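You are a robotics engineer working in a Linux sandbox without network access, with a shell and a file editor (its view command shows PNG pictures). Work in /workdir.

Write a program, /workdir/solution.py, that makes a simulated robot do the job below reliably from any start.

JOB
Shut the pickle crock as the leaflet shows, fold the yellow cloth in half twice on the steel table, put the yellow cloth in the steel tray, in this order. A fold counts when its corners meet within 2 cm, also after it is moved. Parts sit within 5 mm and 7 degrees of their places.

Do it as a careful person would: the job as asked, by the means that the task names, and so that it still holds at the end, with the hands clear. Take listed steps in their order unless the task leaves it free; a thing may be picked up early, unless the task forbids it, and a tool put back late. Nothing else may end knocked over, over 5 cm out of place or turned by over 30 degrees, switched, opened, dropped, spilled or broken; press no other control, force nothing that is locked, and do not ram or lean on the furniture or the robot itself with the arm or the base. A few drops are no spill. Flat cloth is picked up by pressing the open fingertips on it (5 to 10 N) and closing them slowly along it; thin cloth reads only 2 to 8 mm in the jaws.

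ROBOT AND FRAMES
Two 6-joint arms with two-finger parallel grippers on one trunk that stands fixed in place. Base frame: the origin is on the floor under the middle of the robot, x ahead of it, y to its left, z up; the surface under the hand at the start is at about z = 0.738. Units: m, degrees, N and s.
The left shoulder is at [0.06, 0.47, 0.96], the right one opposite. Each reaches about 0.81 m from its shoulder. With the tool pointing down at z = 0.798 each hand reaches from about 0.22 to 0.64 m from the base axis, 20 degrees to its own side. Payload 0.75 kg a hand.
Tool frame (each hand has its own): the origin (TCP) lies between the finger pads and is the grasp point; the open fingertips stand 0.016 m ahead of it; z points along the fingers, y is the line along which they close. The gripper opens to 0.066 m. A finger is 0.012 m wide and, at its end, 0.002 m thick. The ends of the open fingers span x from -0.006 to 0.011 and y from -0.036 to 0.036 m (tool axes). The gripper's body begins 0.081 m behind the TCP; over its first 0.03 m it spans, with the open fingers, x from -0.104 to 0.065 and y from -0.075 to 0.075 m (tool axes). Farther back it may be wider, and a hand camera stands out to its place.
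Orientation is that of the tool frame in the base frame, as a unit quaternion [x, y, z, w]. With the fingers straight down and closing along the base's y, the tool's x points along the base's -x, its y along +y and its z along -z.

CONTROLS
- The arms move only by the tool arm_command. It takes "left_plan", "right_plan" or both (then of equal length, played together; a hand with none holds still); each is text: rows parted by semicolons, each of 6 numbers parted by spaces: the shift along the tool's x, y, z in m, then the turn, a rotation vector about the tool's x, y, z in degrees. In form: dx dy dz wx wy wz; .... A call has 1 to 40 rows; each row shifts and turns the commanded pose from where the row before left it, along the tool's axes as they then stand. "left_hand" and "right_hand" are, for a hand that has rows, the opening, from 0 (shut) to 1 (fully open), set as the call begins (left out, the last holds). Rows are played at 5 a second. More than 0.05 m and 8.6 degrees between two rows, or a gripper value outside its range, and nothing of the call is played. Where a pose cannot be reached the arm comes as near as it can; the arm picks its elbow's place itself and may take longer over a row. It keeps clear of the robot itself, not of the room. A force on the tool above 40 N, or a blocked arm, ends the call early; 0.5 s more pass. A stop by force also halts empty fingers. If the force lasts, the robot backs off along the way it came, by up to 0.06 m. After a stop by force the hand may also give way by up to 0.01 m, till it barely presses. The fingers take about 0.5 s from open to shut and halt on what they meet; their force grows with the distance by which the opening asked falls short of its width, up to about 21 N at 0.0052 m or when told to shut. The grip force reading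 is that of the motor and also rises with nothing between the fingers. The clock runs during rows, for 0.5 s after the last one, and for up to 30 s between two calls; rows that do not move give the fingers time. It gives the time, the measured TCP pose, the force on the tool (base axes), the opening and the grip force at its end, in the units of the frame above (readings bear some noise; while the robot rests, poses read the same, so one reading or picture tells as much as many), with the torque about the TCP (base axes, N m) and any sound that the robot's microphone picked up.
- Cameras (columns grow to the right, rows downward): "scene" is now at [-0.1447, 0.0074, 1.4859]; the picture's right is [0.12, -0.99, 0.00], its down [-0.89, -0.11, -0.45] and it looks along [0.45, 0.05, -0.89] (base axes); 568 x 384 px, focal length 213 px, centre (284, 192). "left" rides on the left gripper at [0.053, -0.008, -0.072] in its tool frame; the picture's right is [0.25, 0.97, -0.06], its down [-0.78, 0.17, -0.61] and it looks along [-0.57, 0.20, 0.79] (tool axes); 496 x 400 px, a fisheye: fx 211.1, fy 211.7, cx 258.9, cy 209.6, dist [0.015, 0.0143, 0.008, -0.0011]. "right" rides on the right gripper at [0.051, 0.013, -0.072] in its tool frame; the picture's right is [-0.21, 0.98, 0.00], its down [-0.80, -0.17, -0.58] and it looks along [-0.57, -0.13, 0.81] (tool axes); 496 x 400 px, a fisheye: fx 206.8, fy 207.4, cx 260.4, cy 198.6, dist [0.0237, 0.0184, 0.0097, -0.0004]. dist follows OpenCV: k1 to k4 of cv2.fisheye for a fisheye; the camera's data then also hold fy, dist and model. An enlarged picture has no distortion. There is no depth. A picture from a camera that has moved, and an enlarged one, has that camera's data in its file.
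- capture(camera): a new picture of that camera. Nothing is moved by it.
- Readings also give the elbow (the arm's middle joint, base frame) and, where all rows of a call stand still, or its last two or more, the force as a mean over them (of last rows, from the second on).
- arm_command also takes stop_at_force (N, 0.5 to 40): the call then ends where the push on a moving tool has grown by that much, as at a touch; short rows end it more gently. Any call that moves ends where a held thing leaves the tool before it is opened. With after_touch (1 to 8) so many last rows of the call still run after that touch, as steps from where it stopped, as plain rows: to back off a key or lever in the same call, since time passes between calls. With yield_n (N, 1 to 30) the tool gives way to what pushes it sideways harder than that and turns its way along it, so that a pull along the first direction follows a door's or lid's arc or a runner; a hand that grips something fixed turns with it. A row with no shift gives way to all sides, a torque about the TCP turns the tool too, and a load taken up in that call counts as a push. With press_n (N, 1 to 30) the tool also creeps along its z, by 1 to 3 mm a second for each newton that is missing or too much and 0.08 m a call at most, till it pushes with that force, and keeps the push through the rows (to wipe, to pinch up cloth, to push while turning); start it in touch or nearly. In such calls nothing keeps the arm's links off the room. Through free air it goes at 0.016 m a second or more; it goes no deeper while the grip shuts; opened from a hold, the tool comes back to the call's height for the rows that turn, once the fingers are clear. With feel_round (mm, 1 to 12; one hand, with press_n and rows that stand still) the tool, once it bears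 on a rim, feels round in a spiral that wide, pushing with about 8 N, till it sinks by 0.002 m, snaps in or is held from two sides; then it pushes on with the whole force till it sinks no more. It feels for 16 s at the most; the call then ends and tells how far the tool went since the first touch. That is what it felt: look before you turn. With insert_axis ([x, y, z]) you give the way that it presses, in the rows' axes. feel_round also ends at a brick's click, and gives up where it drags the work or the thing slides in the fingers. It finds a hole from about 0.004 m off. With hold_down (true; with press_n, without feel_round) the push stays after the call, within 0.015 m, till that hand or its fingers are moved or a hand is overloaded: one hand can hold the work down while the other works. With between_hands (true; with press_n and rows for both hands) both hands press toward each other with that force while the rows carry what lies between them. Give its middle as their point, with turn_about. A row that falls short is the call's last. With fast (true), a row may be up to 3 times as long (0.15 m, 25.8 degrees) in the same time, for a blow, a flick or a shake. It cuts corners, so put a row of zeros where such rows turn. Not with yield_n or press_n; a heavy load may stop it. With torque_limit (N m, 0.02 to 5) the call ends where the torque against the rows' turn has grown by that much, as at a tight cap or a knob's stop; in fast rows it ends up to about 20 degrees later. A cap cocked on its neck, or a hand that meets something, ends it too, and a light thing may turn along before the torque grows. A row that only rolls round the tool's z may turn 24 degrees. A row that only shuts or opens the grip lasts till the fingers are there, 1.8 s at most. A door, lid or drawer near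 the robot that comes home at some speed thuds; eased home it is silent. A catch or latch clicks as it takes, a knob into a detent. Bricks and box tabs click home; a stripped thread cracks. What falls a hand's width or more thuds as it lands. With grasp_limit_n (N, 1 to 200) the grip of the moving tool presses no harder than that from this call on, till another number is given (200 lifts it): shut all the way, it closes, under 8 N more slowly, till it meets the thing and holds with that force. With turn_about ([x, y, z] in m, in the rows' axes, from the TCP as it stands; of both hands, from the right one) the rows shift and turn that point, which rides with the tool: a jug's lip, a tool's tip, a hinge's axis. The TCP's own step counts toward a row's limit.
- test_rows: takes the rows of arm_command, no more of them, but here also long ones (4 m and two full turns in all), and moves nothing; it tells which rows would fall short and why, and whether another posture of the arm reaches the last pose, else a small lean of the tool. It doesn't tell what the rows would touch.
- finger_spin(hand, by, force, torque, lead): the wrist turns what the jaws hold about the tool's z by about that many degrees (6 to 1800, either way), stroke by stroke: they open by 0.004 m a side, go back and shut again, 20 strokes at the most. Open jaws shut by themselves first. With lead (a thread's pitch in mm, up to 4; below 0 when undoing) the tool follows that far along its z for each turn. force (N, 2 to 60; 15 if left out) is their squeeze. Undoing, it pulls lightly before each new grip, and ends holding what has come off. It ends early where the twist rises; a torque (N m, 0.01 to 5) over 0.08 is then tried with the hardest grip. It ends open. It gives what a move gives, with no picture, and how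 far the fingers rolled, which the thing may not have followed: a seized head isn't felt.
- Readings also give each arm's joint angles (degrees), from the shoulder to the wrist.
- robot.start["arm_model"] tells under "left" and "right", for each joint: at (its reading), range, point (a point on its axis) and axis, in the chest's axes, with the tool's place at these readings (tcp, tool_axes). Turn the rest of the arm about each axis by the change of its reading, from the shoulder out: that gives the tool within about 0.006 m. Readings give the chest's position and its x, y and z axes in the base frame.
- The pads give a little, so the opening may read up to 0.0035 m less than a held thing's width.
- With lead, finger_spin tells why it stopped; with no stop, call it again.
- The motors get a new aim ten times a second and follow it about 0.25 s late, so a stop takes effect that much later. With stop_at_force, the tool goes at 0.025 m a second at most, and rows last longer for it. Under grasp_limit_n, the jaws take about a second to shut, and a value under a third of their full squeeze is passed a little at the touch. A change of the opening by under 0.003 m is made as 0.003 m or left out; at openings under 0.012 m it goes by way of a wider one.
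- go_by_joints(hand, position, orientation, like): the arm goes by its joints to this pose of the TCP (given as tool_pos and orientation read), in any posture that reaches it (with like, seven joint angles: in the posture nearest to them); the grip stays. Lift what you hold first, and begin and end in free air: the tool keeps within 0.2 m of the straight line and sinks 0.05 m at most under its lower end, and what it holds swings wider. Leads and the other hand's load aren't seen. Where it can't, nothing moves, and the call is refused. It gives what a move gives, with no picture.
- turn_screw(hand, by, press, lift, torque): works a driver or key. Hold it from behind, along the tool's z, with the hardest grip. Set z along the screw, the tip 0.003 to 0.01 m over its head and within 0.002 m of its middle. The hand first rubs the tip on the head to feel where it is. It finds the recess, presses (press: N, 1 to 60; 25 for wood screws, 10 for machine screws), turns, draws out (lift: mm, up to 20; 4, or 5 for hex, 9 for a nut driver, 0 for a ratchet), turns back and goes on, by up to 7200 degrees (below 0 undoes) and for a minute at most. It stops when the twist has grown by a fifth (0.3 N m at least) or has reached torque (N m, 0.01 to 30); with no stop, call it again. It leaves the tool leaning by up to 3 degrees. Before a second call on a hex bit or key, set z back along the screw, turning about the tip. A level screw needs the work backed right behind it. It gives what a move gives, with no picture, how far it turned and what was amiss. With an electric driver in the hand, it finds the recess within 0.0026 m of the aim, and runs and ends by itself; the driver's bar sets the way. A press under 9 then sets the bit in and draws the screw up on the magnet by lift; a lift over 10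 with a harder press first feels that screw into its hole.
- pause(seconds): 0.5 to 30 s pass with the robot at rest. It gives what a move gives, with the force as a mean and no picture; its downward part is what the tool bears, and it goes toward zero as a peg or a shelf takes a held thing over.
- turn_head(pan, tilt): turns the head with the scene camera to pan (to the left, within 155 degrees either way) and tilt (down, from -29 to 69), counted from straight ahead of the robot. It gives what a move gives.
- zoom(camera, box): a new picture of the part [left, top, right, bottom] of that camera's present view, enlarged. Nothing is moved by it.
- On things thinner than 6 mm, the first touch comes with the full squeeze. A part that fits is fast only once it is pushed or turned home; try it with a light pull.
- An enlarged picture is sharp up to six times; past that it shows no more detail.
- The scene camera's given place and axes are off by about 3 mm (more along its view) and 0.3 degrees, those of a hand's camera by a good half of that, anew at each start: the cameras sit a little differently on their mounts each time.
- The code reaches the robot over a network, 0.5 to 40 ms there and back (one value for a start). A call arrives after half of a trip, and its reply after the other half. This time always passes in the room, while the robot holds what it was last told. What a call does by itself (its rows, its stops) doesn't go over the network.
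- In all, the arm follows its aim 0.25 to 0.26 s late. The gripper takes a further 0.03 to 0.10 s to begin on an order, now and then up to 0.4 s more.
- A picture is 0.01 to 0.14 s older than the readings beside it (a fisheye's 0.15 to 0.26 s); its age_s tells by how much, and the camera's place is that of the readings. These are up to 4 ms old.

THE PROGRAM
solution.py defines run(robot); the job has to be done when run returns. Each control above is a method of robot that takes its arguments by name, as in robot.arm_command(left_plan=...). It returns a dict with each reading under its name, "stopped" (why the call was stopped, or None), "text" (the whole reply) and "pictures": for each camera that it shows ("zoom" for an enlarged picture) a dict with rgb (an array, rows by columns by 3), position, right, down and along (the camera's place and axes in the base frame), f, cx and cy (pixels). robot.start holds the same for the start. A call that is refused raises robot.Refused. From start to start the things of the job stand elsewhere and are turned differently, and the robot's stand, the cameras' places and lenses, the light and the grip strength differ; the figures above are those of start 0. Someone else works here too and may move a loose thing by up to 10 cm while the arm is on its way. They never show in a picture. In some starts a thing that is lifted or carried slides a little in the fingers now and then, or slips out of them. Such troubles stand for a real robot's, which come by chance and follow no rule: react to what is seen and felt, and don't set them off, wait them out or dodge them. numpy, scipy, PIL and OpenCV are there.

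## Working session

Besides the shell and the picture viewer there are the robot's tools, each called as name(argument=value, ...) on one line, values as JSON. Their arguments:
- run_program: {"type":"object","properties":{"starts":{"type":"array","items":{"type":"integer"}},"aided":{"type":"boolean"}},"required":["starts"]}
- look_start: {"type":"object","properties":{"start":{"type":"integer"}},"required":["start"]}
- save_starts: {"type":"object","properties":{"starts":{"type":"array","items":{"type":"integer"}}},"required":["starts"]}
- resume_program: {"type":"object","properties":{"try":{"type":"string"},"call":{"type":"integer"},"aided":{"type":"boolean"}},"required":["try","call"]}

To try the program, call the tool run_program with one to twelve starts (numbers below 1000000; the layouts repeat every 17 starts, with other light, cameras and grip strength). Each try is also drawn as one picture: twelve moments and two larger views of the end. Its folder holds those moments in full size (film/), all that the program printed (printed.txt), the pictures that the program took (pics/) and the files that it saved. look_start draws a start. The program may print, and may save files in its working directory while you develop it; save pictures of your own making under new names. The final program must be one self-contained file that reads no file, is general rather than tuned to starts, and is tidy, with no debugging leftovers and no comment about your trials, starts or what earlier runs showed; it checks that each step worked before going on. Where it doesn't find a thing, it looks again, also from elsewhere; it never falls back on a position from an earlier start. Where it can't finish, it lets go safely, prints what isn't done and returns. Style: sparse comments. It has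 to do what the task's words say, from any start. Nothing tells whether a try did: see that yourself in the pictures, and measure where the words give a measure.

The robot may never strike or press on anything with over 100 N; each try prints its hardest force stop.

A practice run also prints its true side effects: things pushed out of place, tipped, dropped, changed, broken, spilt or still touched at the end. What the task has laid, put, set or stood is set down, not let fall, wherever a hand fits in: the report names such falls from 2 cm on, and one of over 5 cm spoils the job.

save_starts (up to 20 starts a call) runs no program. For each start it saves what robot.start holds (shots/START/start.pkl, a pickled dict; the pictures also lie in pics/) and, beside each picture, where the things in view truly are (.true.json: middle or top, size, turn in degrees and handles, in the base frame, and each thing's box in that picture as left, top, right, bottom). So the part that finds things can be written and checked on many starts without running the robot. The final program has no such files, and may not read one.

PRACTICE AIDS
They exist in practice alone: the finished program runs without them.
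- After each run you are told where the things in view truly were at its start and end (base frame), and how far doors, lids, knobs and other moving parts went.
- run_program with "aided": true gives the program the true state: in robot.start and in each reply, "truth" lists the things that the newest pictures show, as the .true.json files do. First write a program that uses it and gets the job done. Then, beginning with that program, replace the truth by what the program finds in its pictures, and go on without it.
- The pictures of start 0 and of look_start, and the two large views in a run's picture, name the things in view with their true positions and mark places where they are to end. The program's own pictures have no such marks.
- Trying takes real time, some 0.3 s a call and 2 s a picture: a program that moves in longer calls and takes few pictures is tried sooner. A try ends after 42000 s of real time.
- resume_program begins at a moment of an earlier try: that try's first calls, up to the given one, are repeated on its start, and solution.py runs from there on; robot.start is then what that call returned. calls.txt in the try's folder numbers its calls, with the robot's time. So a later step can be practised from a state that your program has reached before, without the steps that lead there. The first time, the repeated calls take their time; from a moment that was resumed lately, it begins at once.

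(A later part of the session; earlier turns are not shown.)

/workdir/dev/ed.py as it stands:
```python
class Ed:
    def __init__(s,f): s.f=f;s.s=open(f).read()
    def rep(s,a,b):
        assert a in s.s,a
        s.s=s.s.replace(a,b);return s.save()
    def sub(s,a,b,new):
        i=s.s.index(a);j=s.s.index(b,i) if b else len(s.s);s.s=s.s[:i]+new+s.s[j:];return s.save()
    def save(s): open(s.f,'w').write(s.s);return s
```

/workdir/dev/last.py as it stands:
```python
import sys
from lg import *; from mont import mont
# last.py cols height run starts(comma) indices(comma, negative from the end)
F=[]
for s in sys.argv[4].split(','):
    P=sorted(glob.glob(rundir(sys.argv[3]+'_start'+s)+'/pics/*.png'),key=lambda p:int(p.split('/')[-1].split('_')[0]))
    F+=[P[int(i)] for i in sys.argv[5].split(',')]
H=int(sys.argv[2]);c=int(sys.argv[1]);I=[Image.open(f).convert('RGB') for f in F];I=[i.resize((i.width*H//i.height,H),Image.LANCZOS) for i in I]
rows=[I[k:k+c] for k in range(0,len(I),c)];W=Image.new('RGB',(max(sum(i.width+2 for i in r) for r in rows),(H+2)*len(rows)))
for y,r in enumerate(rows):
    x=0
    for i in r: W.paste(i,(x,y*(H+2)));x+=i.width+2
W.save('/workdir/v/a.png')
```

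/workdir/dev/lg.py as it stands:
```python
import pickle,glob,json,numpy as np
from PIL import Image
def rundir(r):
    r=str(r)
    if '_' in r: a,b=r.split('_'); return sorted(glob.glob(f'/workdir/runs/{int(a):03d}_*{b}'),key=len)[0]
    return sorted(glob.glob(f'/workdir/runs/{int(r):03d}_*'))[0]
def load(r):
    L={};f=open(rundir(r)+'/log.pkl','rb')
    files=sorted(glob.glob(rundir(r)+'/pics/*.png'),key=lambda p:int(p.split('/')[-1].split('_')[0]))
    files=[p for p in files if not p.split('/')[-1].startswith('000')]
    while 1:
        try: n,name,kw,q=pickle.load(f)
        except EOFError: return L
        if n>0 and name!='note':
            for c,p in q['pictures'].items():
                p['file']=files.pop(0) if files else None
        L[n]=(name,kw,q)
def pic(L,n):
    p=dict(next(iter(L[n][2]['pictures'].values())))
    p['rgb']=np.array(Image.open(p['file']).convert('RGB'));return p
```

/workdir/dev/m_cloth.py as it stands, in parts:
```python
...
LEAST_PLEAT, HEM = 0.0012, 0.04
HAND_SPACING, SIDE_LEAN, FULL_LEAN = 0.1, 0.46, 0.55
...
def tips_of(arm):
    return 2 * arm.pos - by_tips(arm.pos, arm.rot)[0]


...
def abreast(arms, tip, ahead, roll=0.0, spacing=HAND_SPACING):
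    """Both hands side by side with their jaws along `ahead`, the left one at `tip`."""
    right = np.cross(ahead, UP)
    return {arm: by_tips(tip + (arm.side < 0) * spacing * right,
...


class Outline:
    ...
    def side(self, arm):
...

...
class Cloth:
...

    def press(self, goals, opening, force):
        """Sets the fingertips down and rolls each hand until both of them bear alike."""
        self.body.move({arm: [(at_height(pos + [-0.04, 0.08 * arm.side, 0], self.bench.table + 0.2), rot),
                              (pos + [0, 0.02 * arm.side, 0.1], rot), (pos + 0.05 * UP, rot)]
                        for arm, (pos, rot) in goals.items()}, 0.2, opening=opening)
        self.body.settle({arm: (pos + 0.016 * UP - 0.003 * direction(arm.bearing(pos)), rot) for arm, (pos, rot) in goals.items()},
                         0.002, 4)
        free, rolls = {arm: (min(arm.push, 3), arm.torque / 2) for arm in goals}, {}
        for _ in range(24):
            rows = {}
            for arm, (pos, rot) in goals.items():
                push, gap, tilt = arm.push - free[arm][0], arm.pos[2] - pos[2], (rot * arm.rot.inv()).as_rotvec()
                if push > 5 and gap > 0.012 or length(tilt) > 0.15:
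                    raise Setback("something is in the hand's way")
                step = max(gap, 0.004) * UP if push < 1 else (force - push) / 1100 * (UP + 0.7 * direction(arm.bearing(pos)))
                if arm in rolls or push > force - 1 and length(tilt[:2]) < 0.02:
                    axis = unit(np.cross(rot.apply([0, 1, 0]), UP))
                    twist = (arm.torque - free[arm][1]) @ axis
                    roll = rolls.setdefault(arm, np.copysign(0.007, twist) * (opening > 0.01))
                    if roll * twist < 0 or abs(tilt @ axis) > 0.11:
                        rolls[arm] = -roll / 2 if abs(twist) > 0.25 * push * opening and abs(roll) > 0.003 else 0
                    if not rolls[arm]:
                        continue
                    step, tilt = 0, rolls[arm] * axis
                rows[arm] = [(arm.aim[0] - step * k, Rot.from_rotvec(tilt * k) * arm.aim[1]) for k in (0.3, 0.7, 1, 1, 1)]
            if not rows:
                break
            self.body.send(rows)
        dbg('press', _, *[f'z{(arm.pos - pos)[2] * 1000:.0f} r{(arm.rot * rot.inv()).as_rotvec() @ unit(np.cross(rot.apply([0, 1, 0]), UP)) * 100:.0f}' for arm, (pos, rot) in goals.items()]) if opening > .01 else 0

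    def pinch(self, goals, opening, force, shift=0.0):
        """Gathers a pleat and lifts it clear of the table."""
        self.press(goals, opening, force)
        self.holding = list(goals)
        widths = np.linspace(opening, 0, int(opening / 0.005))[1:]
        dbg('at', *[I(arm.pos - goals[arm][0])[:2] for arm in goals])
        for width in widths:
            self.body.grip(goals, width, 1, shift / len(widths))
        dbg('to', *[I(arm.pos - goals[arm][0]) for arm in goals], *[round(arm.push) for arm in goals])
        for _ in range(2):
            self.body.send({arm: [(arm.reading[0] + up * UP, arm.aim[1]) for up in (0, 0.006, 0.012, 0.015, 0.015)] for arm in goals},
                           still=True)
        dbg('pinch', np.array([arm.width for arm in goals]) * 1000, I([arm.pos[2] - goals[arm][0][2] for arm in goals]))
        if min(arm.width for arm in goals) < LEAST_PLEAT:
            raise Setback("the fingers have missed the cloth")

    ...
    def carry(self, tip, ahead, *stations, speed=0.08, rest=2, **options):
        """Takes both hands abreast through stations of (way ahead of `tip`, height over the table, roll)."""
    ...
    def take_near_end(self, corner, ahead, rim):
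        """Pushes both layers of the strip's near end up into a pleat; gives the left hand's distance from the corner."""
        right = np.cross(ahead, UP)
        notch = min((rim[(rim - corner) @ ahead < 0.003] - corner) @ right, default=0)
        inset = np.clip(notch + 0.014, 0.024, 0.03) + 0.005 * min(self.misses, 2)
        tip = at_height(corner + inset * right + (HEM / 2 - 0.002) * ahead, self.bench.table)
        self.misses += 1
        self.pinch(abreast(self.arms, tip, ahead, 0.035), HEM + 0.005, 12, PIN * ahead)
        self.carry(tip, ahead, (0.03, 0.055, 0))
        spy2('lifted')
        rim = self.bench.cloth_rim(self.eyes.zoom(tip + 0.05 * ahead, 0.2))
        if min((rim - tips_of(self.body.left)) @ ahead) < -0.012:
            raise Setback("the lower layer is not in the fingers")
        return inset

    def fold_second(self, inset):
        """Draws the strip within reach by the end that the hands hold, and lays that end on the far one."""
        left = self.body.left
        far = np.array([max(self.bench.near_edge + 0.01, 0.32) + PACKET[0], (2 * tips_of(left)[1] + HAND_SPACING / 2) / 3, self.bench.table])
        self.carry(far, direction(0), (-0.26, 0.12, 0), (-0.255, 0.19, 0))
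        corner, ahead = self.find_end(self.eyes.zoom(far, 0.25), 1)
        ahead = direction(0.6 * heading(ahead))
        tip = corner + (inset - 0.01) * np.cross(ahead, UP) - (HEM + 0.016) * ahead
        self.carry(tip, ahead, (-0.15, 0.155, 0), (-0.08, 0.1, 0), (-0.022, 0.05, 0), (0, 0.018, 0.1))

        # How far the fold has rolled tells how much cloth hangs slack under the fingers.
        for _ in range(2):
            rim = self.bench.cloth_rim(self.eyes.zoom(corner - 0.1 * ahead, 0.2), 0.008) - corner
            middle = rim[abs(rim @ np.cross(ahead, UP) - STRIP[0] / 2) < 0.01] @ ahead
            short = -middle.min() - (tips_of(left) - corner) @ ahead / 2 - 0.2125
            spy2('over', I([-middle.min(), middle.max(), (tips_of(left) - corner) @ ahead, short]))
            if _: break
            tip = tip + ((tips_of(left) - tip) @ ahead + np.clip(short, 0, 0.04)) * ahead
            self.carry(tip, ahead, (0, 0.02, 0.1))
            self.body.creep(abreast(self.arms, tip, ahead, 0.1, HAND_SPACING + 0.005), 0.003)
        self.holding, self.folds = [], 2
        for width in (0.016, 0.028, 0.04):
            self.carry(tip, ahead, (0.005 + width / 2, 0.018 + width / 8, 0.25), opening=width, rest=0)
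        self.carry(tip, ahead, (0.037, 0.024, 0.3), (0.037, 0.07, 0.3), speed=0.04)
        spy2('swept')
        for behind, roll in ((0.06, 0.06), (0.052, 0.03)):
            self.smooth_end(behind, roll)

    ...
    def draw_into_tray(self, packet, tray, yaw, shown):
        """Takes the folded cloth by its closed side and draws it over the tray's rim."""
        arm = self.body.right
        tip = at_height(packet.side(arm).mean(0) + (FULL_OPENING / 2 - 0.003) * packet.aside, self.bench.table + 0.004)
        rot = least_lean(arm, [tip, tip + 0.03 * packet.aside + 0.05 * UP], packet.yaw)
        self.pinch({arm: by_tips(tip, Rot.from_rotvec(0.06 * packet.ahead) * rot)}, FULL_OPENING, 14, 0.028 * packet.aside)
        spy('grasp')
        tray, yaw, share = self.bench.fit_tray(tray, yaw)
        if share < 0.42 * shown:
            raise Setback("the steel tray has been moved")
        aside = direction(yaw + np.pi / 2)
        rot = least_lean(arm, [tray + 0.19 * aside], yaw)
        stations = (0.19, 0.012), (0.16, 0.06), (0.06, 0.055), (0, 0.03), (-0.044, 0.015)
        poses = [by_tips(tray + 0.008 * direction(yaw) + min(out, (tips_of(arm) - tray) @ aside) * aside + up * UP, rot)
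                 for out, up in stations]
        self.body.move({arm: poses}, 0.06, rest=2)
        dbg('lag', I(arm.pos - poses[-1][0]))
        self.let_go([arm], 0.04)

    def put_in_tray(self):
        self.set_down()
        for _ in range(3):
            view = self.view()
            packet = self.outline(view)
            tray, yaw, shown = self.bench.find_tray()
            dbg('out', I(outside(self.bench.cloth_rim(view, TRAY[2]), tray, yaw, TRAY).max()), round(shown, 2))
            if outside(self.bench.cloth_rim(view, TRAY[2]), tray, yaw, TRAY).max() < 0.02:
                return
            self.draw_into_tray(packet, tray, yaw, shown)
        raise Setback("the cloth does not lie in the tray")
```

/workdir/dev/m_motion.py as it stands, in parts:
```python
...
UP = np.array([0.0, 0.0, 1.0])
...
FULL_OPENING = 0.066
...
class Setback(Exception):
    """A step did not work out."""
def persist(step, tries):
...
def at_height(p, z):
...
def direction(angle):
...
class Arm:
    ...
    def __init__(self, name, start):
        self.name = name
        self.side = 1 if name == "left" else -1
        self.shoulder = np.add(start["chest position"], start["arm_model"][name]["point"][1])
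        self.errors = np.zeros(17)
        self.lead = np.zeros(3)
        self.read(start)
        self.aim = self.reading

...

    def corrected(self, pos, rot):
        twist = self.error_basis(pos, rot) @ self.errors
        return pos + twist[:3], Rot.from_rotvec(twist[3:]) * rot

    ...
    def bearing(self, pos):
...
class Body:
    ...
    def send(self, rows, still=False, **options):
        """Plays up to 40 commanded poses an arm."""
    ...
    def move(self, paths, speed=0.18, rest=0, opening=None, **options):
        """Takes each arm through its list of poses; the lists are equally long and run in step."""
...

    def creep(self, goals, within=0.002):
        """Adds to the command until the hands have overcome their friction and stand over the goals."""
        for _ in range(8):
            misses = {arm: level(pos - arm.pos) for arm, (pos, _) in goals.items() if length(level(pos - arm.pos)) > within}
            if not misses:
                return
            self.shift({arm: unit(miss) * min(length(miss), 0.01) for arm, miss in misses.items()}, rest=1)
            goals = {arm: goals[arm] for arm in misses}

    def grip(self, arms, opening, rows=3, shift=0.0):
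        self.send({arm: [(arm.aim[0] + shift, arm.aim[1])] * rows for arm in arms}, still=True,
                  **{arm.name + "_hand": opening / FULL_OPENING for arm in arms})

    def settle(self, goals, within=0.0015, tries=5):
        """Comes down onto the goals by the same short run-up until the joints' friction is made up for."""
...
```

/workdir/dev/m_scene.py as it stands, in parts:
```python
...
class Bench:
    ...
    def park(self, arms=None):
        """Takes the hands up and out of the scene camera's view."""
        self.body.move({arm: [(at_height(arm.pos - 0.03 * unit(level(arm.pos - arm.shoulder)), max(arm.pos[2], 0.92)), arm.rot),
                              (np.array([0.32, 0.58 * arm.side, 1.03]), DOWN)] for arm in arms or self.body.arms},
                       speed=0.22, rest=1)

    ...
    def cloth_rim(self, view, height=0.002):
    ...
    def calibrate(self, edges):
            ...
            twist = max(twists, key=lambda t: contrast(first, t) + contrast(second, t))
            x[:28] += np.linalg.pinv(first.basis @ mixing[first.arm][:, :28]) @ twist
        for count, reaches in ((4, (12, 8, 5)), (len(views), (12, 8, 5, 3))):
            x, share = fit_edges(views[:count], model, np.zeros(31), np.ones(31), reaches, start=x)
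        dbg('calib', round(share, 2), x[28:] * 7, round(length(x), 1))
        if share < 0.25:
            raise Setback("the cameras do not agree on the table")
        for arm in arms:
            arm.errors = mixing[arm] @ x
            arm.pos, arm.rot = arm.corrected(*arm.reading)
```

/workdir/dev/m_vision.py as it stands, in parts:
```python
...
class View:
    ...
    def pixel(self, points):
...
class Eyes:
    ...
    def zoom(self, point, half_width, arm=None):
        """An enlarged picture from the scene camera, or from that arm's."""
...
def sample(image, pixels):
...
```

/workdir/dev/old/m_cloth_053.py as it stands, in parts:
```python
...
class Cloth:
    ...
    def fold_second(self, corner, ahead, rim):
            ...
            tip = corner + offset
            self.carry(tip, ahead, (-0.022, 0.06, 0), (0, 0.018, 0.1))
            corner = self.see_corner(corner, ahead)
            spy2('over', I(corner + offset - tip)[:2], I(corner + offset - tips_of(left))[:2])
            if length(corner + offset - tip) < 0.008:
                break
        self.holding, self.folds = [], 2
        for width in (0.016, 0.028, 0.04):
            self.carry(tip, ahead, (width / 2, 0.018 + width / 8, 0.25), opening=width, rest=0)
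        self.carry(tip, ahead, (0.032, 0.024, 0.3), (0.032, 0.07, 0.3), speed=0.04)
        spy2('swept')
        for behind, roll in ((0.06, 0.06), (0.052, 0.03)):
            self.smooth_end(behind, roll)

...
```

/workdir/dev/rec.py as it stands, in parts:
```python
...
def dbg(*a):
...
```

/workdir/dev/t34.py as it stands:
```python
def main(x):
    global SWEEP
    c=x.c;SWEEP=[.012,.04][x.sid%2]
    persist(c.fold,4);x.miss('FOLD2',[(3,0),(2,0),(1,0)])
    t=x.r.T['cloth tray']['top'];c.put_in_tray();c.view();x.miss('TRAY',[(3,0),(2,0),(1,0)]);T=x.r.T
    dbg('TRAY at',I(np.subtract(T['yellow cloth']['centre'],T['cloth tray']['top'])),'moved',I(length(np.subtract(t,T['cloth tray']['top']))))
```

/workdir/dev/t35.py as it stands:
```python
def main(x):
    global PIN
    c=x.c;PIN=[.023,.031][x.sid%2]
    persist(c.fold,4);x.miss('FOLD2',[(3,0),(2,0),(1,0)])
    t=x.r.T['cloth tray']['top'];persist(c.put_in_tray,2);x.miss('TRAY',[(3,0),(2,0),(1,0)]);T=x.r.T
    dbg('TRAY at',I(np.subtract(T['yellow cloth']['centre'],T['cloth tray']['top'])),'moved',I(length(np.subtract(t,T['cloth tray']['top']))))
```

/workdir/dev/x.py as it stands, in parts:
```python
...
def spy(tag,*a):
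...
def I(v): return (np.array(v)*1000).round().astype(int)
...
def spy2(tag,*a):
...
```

resume_program(try="055_start4", call=87, aided=true)

```text
start 4: the program ran to its end; ended at 152 s after 31 calls; force stops 0; side effects: drying cloth is still touched; picture: runs/058_start4/film.png
truly, at the start (base frame, m): wooden disc middle [0.449, 0.383, 0.765], turned -85.0 degrees; stone ring middle [0.465, 0.249, 0.753], turned 122.0 degrees; stone ring middle [0.652, 0.248, 0.751], turned 105.0 degrees; crock lid middle [0.379, 0.274, 0.765], turned -85.0 degrees; yellow cloth middle [0.555, -0.011, 0.737], its own corners [[0.394, 0.175, 0.737], [0.422, -0.221, 0.741], [0.719, -0.196, 0.737], [0.687, 0.2, 0.737]], 100% lying open; steel table top [0.664, 0.012, 0.736], turned -85.0 degrees; cloth tray top [0.581, -0.352, 0.74], turned -100.0 degrees; crock work board middle [0.478, 0.33, 0.74], turned -85.0 degrees; pickle crock middle [0.576, 0.382, 0.794], turned -85.0 degrees
truly, at the end (base frame, m): wooden disc middle [0.449, 0.383, 0.765], turned -85.0 degrees; stone ring middle [0.465, 0.249, 0.753], turned 122.0 degrees; stone ring middle [0.652, 0.248, 0.751], turned 105.0 degrees; crock lid middle [0.379, 0.274, 0.765], turned -85.0 degrees; yellow cloth middle [0.555, 0.061, 0.756], its own corners [[0.735, 0.12, 0.738], [0.444, 0.126, 0.832], [0.43, 0.079, 0.762], [0.738, 0.116, 0.737]], 38% lying open; steel table top [0.664, 0.012, 0.736], turned -85.0 degrees; cloth tray top [0.581, -0.352, 0.74], turned -100.0 degrees; crock work board middle [0.478, 0.33, 0.74], turned -85.0 degrees; pickle crock middle [0.576, 0.382, 0.794], turned -85.0 degrees; steel tray middle [0.581, -0.352, 0.747], turned -100.0 degrees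; pickle crock leaflet middle [0.874, 0.067, 0.869], turned -80.0 degrees
31 [ 5 -2  0] [-1 -3  0] [-1 -1  6] 0.0 [30 31]
20 [11 -4  0] [ 1 -8  0] [ 7 -5  6] 0.0 [20 20]
15 [13 -4  0] [  5 -10   0] [ 8 -6  3] 0.0 [13 14]
10 [15 -4  0] [ 12 -13   0] [  9 -12   2] -0.0 [ 9 12]
0 [20 -4  0] [ 15 -16   0] [ 13 -16   2] -0.0 [2 7]
up [10 -3  2] [  2 -19   0] [  5 -15   3] -0.01 [2 5]
high [95 -4 96] [ 75 -63  25] [ 89 -15  95] -0.03 [2 5]
[0.002, 0.0048]
```

```bash
cd /workdir/dev; ls ../runs/058_start4/pics/*.png | wc -l; python last.py 4 300 58 4 -18,-16,-14,-12,-10,-8,-6,-4,-19,-15,-9,-5
```

```text
20
```

View /workdir/v/a.png

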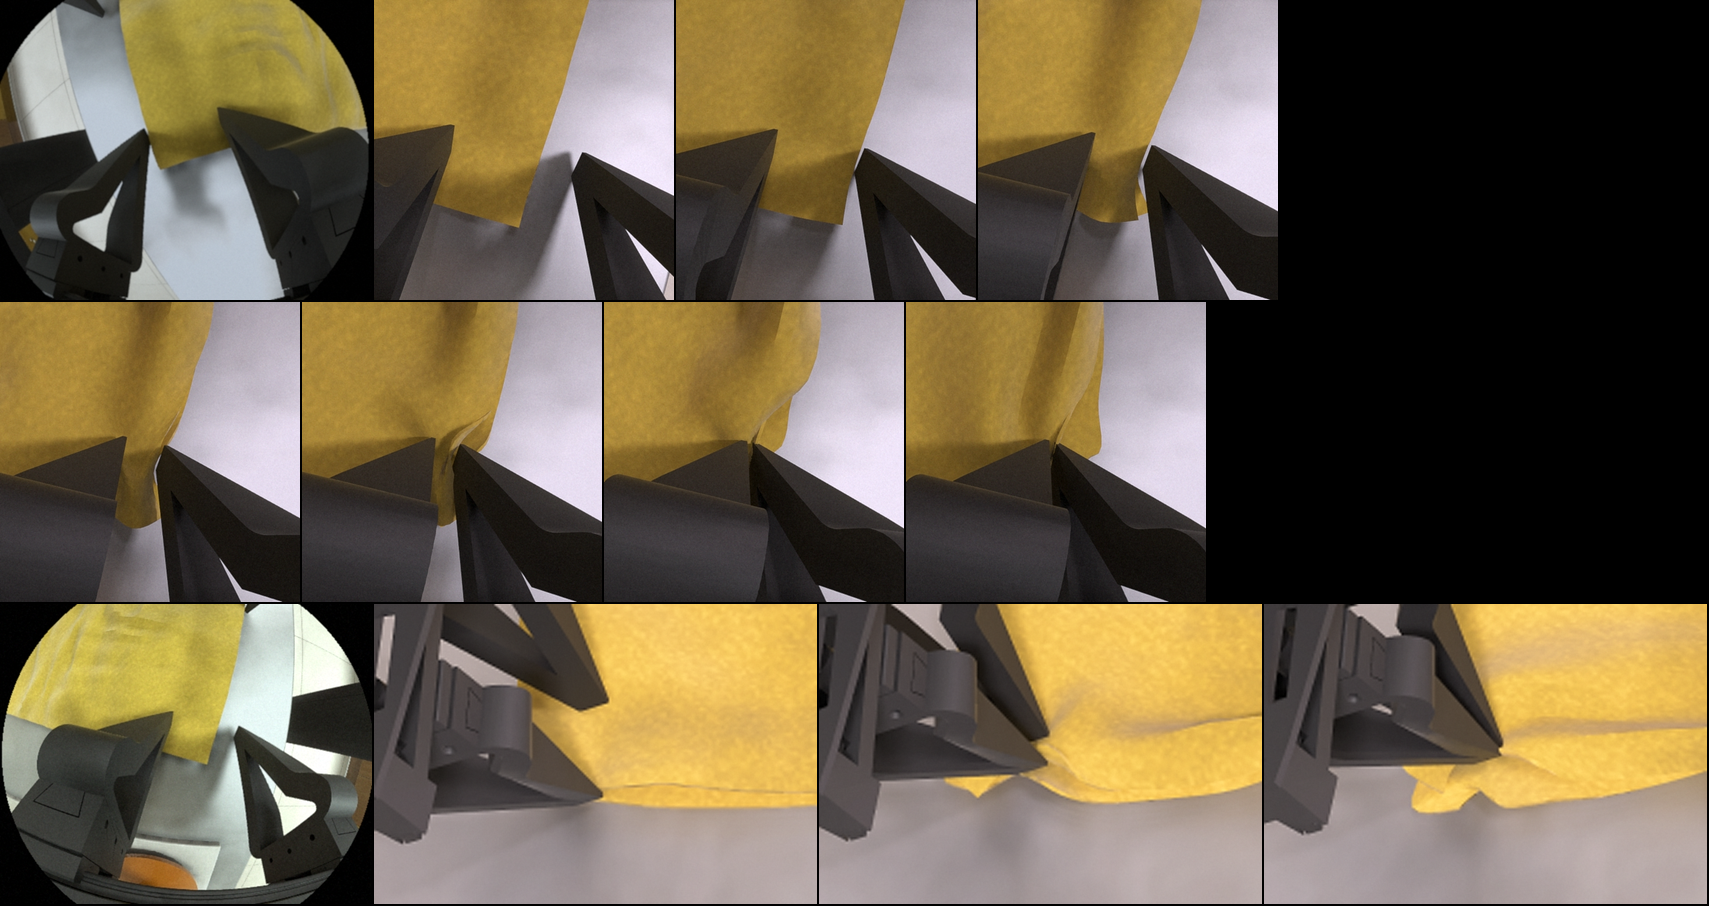

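```bash
cd /workdir/dev; sed -n 8,64p m_vision.py; sed -n 99,102p m_vision.py
```

```text
class View:
    """A picture, its camera, and the maps in which edges are sought."""

    def __init__(self, picture, distance=0.25):
        self.rgb = picture["rgb"]
        self.given = (np.array(picture["position"], float),
                      Rot.from_matrix(np.transpose([picture[k] for k in ("right", "down", "along")])))
        self.pos, self.axes = self.given[0], self.given[1].as_matrix()
        self.focal = np.array([picture["f"], picture.get("fy", picture["f"])])
        self.centre = np.array([picture["cx"], picture["cy"]]) - 0.5
        self.fisheye = picture.get("dist") if picture.get("model") == "fisheye" else None
        self.size = np.array(self.rgb.shape[1::-1])
        self.scale = picture["f"] / distance
        soft = cv2.GaussianBlur(self.rgb.astype(np.float32), (0, 0), 0.8)
        red, green, blue = np.moveaxis(soft, 2, 0)
        self.dark = (soft.max(2) < 0.27 * np.percentile(soft.max(2), 90)).astype(np.float32)
        self.light = np.log(soft.mean(2) + 15)
        self.warm = 2 * (red - blue) / (red + blue + 30)
        self.yellow = 2 * (np.minimum(red, green) - blue) / (green + blue + 30)
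        self.ruddy = (red - green) / np.maximum(red - blue, 10)

    @cached_property
    def stone(self):
        """About 1 where the picture is speckled, 0 on plain faces, steps and thin lines."""
        def disc(width):
            return cv2.getStructuringElement(cv2.MORPH_ELLIPSE, (2 * round(width * self.scale / 2) + 3,) * 2)

        grain = disc(0.0035)
        speckle = cv2.morphologyEx(self.light, cv2.MORPH_CLOSE, grain) - cv2.morphologyEx(self.light, cv2.MORPH_OPEN, grain)
        speckle = cv2.morphologyEx(cv2.morphologyEx(speckle, cv2.MORPH_CLOSE, grain), cv2.MORPH_OPEN, disc(0.007))
        return cv2.GaussianBlur(np.clip(speckle / 0.25 - 0.4, 0, 1), (0, 0), 1.0)

    def correct(self, about, twist):
        turn = Rot.from_rotvec(twist[3:])
        self.pos, self.axes = about + twist[:3] + turn.apply(self.given[0] - about), (turn * self.given[1]).as_matrix()

    def lens(self, angle):
        return angle * (1 + sum(k * angle ** (2 * i + 2) for i, k in enumerate(self.fisheye)))

    def pixel(self, points):
        q = (np.asarray(points) - self.pos) @ self.axes
        if self.fisheye is None:
            return q[..., :2] / np.maximum(q[..., 2:], 1e-4) * self.focal + self.centre
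        angle = np.arctan2(length(q[..., :2]), q[..., 2])[..., None]
        return unit(q[..., :2]) * self.lens(np.minimum(angle, 1.6)) * self.focal + self.centre

    def ray(self, pixels):
        m = (np.asarray(pixels, float) - self.centre) / self.focal
        return unit(np.concatenate([m, np.ones_like(m[..., :1])], -1)) @ self.axes.T

    def point(self, pixels, z):
        d = self.ray(pixels)
        return self.pos + d * (z - self.pos[2]) / np.minimum(d[..., 2:], -1e-3)

    def shows(self, pixels, margin=3):
        return np.all((pixels > margin) & (pixels < self.size - 1 - margin), axis=-1)

def sample(image, pixels):
    return ndi.map_coordinates(image, [pixels[..., 1], pixels[..., 0]], order=1, mode="nearest")
```

```bash
cd /workdir/dev; cp m_cloth.py old/m_cloth_055.py; python - <<'E'
from ed import Ed
e=Ed('m_motion.py')
e.sub("    def creep(","    def grip(","")
e.rep("self.errors = np.zeros(17)","self.errors = self.calibration = np.zeros(17)")
e.rep('''    def corrected(self, pos, rot):''','''    def trim(self, shift=(0, 0, 0)):
        """Adds a shift that holds for the work at hand to the calibration."""
        self.errors = self.calibration + np.r_[np.zeros(14), shift]
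        self.pos, self.rot = self.corrected(*self.reading)

    def corrected(self, pos, rot):''')
e=Ed('m_scene.py')
e.rep('''            arm.errors = mixing[arm] @ x
            arm.pos, arm.rot = arm.corrected(*arm.reading)''','''            arm.calibration = mixing[arm] @ x
            arm.trim()''')
e.rep('''camera's view."""
''','''camera's view."""
        for arm in self.body.arms:
            arm.trim()
''')
e=Ed('m_cloth.py')
e.sub('''    def press(self''','''        free, rolls =''','''    def edge_miss(self, view, arm, point, out):
        """How far beyond `point` that arm's camera sees the cloth's edge."""
        steps = np.arange(-0.025, 0.025, 0.0005)
        band = point + steps[:, None, None] * out + np.linspace(0, 0.015, 9)[:, None] * np.cross(out, UP) * np.sign(
            np.cross(out, UP) @ arm.rot.apply([1, 0, 0])) * (abs(out @ arm.rot.apply([0, 1, 0])) > 0.5)
        fall = -ndi.gaussian_filter1d(np.median(sample(view.yellow, view.pixel(band)), axis=1), 2, order=1)
        if fall.max() < 0.04:
            raise Setback("the cloth's edge is not where it was")
        return steps[fall.argmax()] * out

    def hover(self, goals, opening, edges):
        """Brings the hands close over their goals, lined up by their own cameras with the cloth's `edges`."""
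        self.body.move({arm: [(at_height(pos + [-0.04, 0.08 * arm.side, 0], self.bench.table + 0.2), rot),
                              (pos + [0, 0.02 * arm.side, 0.1], rot), (pos + 0.05 * UP, rot)]
                        for arm, (pos, rot) in goals.items()}, 0.2, opening=opening)
        goals = {arm: (pos + 0.016 * UP - 0.003 * direction(arm.bearing(pos)), rot) for arm, (pos, rot) in goals.items()}
        self.body.settle(goals, 0.002, 1 if edges else 4)
        if edges:
            for arm in goals:
                view = self.eyes.zoom(at_height(tips_of(arm), self.bench.table), 0.06, arm)
                arm.trim(-sum(self.edge_miss(view, arm, *edge) for edge in edges[arm]))
            dbg('trim', *[I(arm.errors - arm.calibration)[14:16] for arm in goals])
            self.body.settle(goals, 0.002, 4)

    def press(self, goals, opening, force, edges=None):
        """Sets the fingertips down and rolls each hand until both of them bear alike."""
        self.hover(goals, opening, edges)
''')
e.sub('''    def pinch(self''','''        for _ in range(2):''','''    def pinch(self, goals, opening, force, edges=None, shift=0.0, step=0.0):
        """Gathers a pleat and lifts it clear of the table."""
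        self.press(goals, opening, force, edges)
        self.holding = list(goals)
        if edges:
            dbg('gap', *[I((tips_of(arm) - edges[arm][0][0] - self.edge_miss(self.eyes.zoom(tips_of(arm), 0.05, arm), arm, *edges[arm][0])) @ edges[arm][0][1] + arm.width / 2) for arm in goals])
        out, pressed = edges[self.body.right][0][1] if edges else UP, {arm: (tips_of(arm), *arm.aim) for arm in goals}
        for width in np.linspace(opening, 0, int(opening / 0.005))[1:]:
            roll = Rot.from_rotvec(min(step / max(width, 0.001) - step / opening, 0.2) * np.cross(UP, out))
            self.body.send({arm: [(tip + roll.apply(pos - tip) - shift * (1 - width / opening) * out, roll * rot)]
                            for arm, (tip, pos, rot) in pressed.items()},
                           still=True, **{arm.name + "_hand": width / FULL_OPENING for arm in goals})
''')
e.rep('''        self.pinch(abreast(self.arms, tip, ahead, 0.035), HEM + 0.005, 12, PIN * ahead)
        self.carry(tip, ahead, (0.03, 0.055, 0))
''','''        edges = {self.body.left: [(corner + inset * right, -ahead), (corner + 0.015 * ahead, -right)],
                 self.body.right: [(corner + (inset + HAND_SPACING) * right, -ahead)]}
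        spy('corners', [corner])
        self.pinch(abreast(self.arms, tip, ahead, 0.035), HEM + 0.005, 12, edges, PIN, STEP)
        self.carry(tip, ahead, (0.01 + PIN, 0.055, 0))
''')
e.sub('''        tip = corner + (inset - 0.01)''','''        self.holding, self.folds = [], 2''','''        tip = corner + (inset - 0.008) * np.cross(ahead, UP) - (HEM + 0.004) * ahead
        spy('corners', [corner])
        self.carry(tip, ahead, (-0.15, 0.155, 0), (-0.08, 0.1, 0), (-0.022, 0.05, 0), (0, 0.018, 0.1))

        # How far the fold has rolled tells how much cloth hangs slack under the fingers.
        rim = self.bench.cloth_rim(self.eyes.zoom(corner - 0.1 * ahead, 0.2), 0.008) - corner
        cuts = [rim[abs(rim @ np.cross(ahead, UP) - y) < 0.01] @ ahead for y in (0.03, 0.075, 0.12)]
        try: seen = [self.edge_miss(self.eyes.zoom(p, 0.05, arm), arm, p, ahead) @ ahead for arm in self.arms for p in [corner + (tips_of(arm) - corner) @ np.cross(ahead, UP) * np.cross(ahead, UP)]]
        except Setback: seen = [0.099] * 2
        spy2('over', I([-c.min() for c in cuts]), I(cuts[1].max()), I(seen), I([(tips_of(arm) - corner) @ ahead for arm in self.arms]))
''')
e.rep("(0.005 + width / 2,","(width / 2,").rep("(0.037, 0.024, 0.3), (0.037,","(0.032, 0.024, 0.3), (0.032,")
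e.rep("FULL_OPENING, 14, 0.028 * packet.aside)","FULL_OPENING, 14,\n                   {arm: [(packet.side(arm).mean(0), -packet.aside)]}, 0, STEP * 1.5)")
e.rep("        for _ in range(3):\n            view = self.view()\n            packet","        for _ in range(2):\n            view = self.view()\n            packet")
e.rep("            self.draw_into_tray(packet, tray, yaw, shown)","            if _: break\n            self.draw_into_tray(packet, tray, yaw, shown)")
e=Ed('t35.py');e.rep("global PIN","global PIN,STEP").rep("PIN=[.023,.031][x.sid%2]","PIN=.023;STEP=[0,.002][x.sid%2]").rep("persist(c.put_in_tray,2)","c.put_in_tray()")
E
cat > d3 <<'E'
#!/usr/bin/env python
import sys,re
from lg import rundir
for s in sys.argv[2:]:
    out=[];seen=0
    for l in open(rundir(sys.argv[1]+'_start'+s)+'/dbg.txt'):
        n,tag,*r=re.sub(r'\[ +','[',l).replace(' ]',']').split();r=' '.join(r)
        if tag in('calib','look','press','hang','end','grasp','ironed','lag') or 'held thing' in r: continue
        if tag=='state':
            if r[-1]=='1' and int(r.split()[0][1:])>500: out.append('strip '+r[r.index(']')+2:-2])
            continue
        if tag=='out' and int(r.split()[0])>200: continue
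        if tag=='trim': seen=1
        if tag=='pinch' and not seen: continue
        if tag=='swept': r=' '.join(re.findall(r'\[.*?\]',r)[2:])
        if tag=='over': k=re.findall(r'\[.*?\]|\S+',r);r=' '.join([k[2]]+k[6:])
        if tag=='lifted': r=' '.join(re.findall(r'\[.*?\]',r)[:2])
        out.append(('\n  '+n+' ' if tag in('over','FOLD2','SETBACK','STOP') else '')+{'corners':'c'}.get(tag,tag)+' '+r)
    print('==',s,*out)
E
chmod +x d3; ./mk t35.py; grep -n "errors" m_crock.py m_scene.py
```

```text
NAME take_near_end PIN 1199
NAME take_near_end STEP 1199
NAME take_near_end PIN 1200
NAME draw_into_tray STEP 1277
m_scene.py:99:        """Finds each arm's errors from how its camera sees edges that the scene camera has placed."""
m_scene.py:112:            mixing[arm][:14, 14 * k:14 * k + 14] = arm.likely_errors()
```

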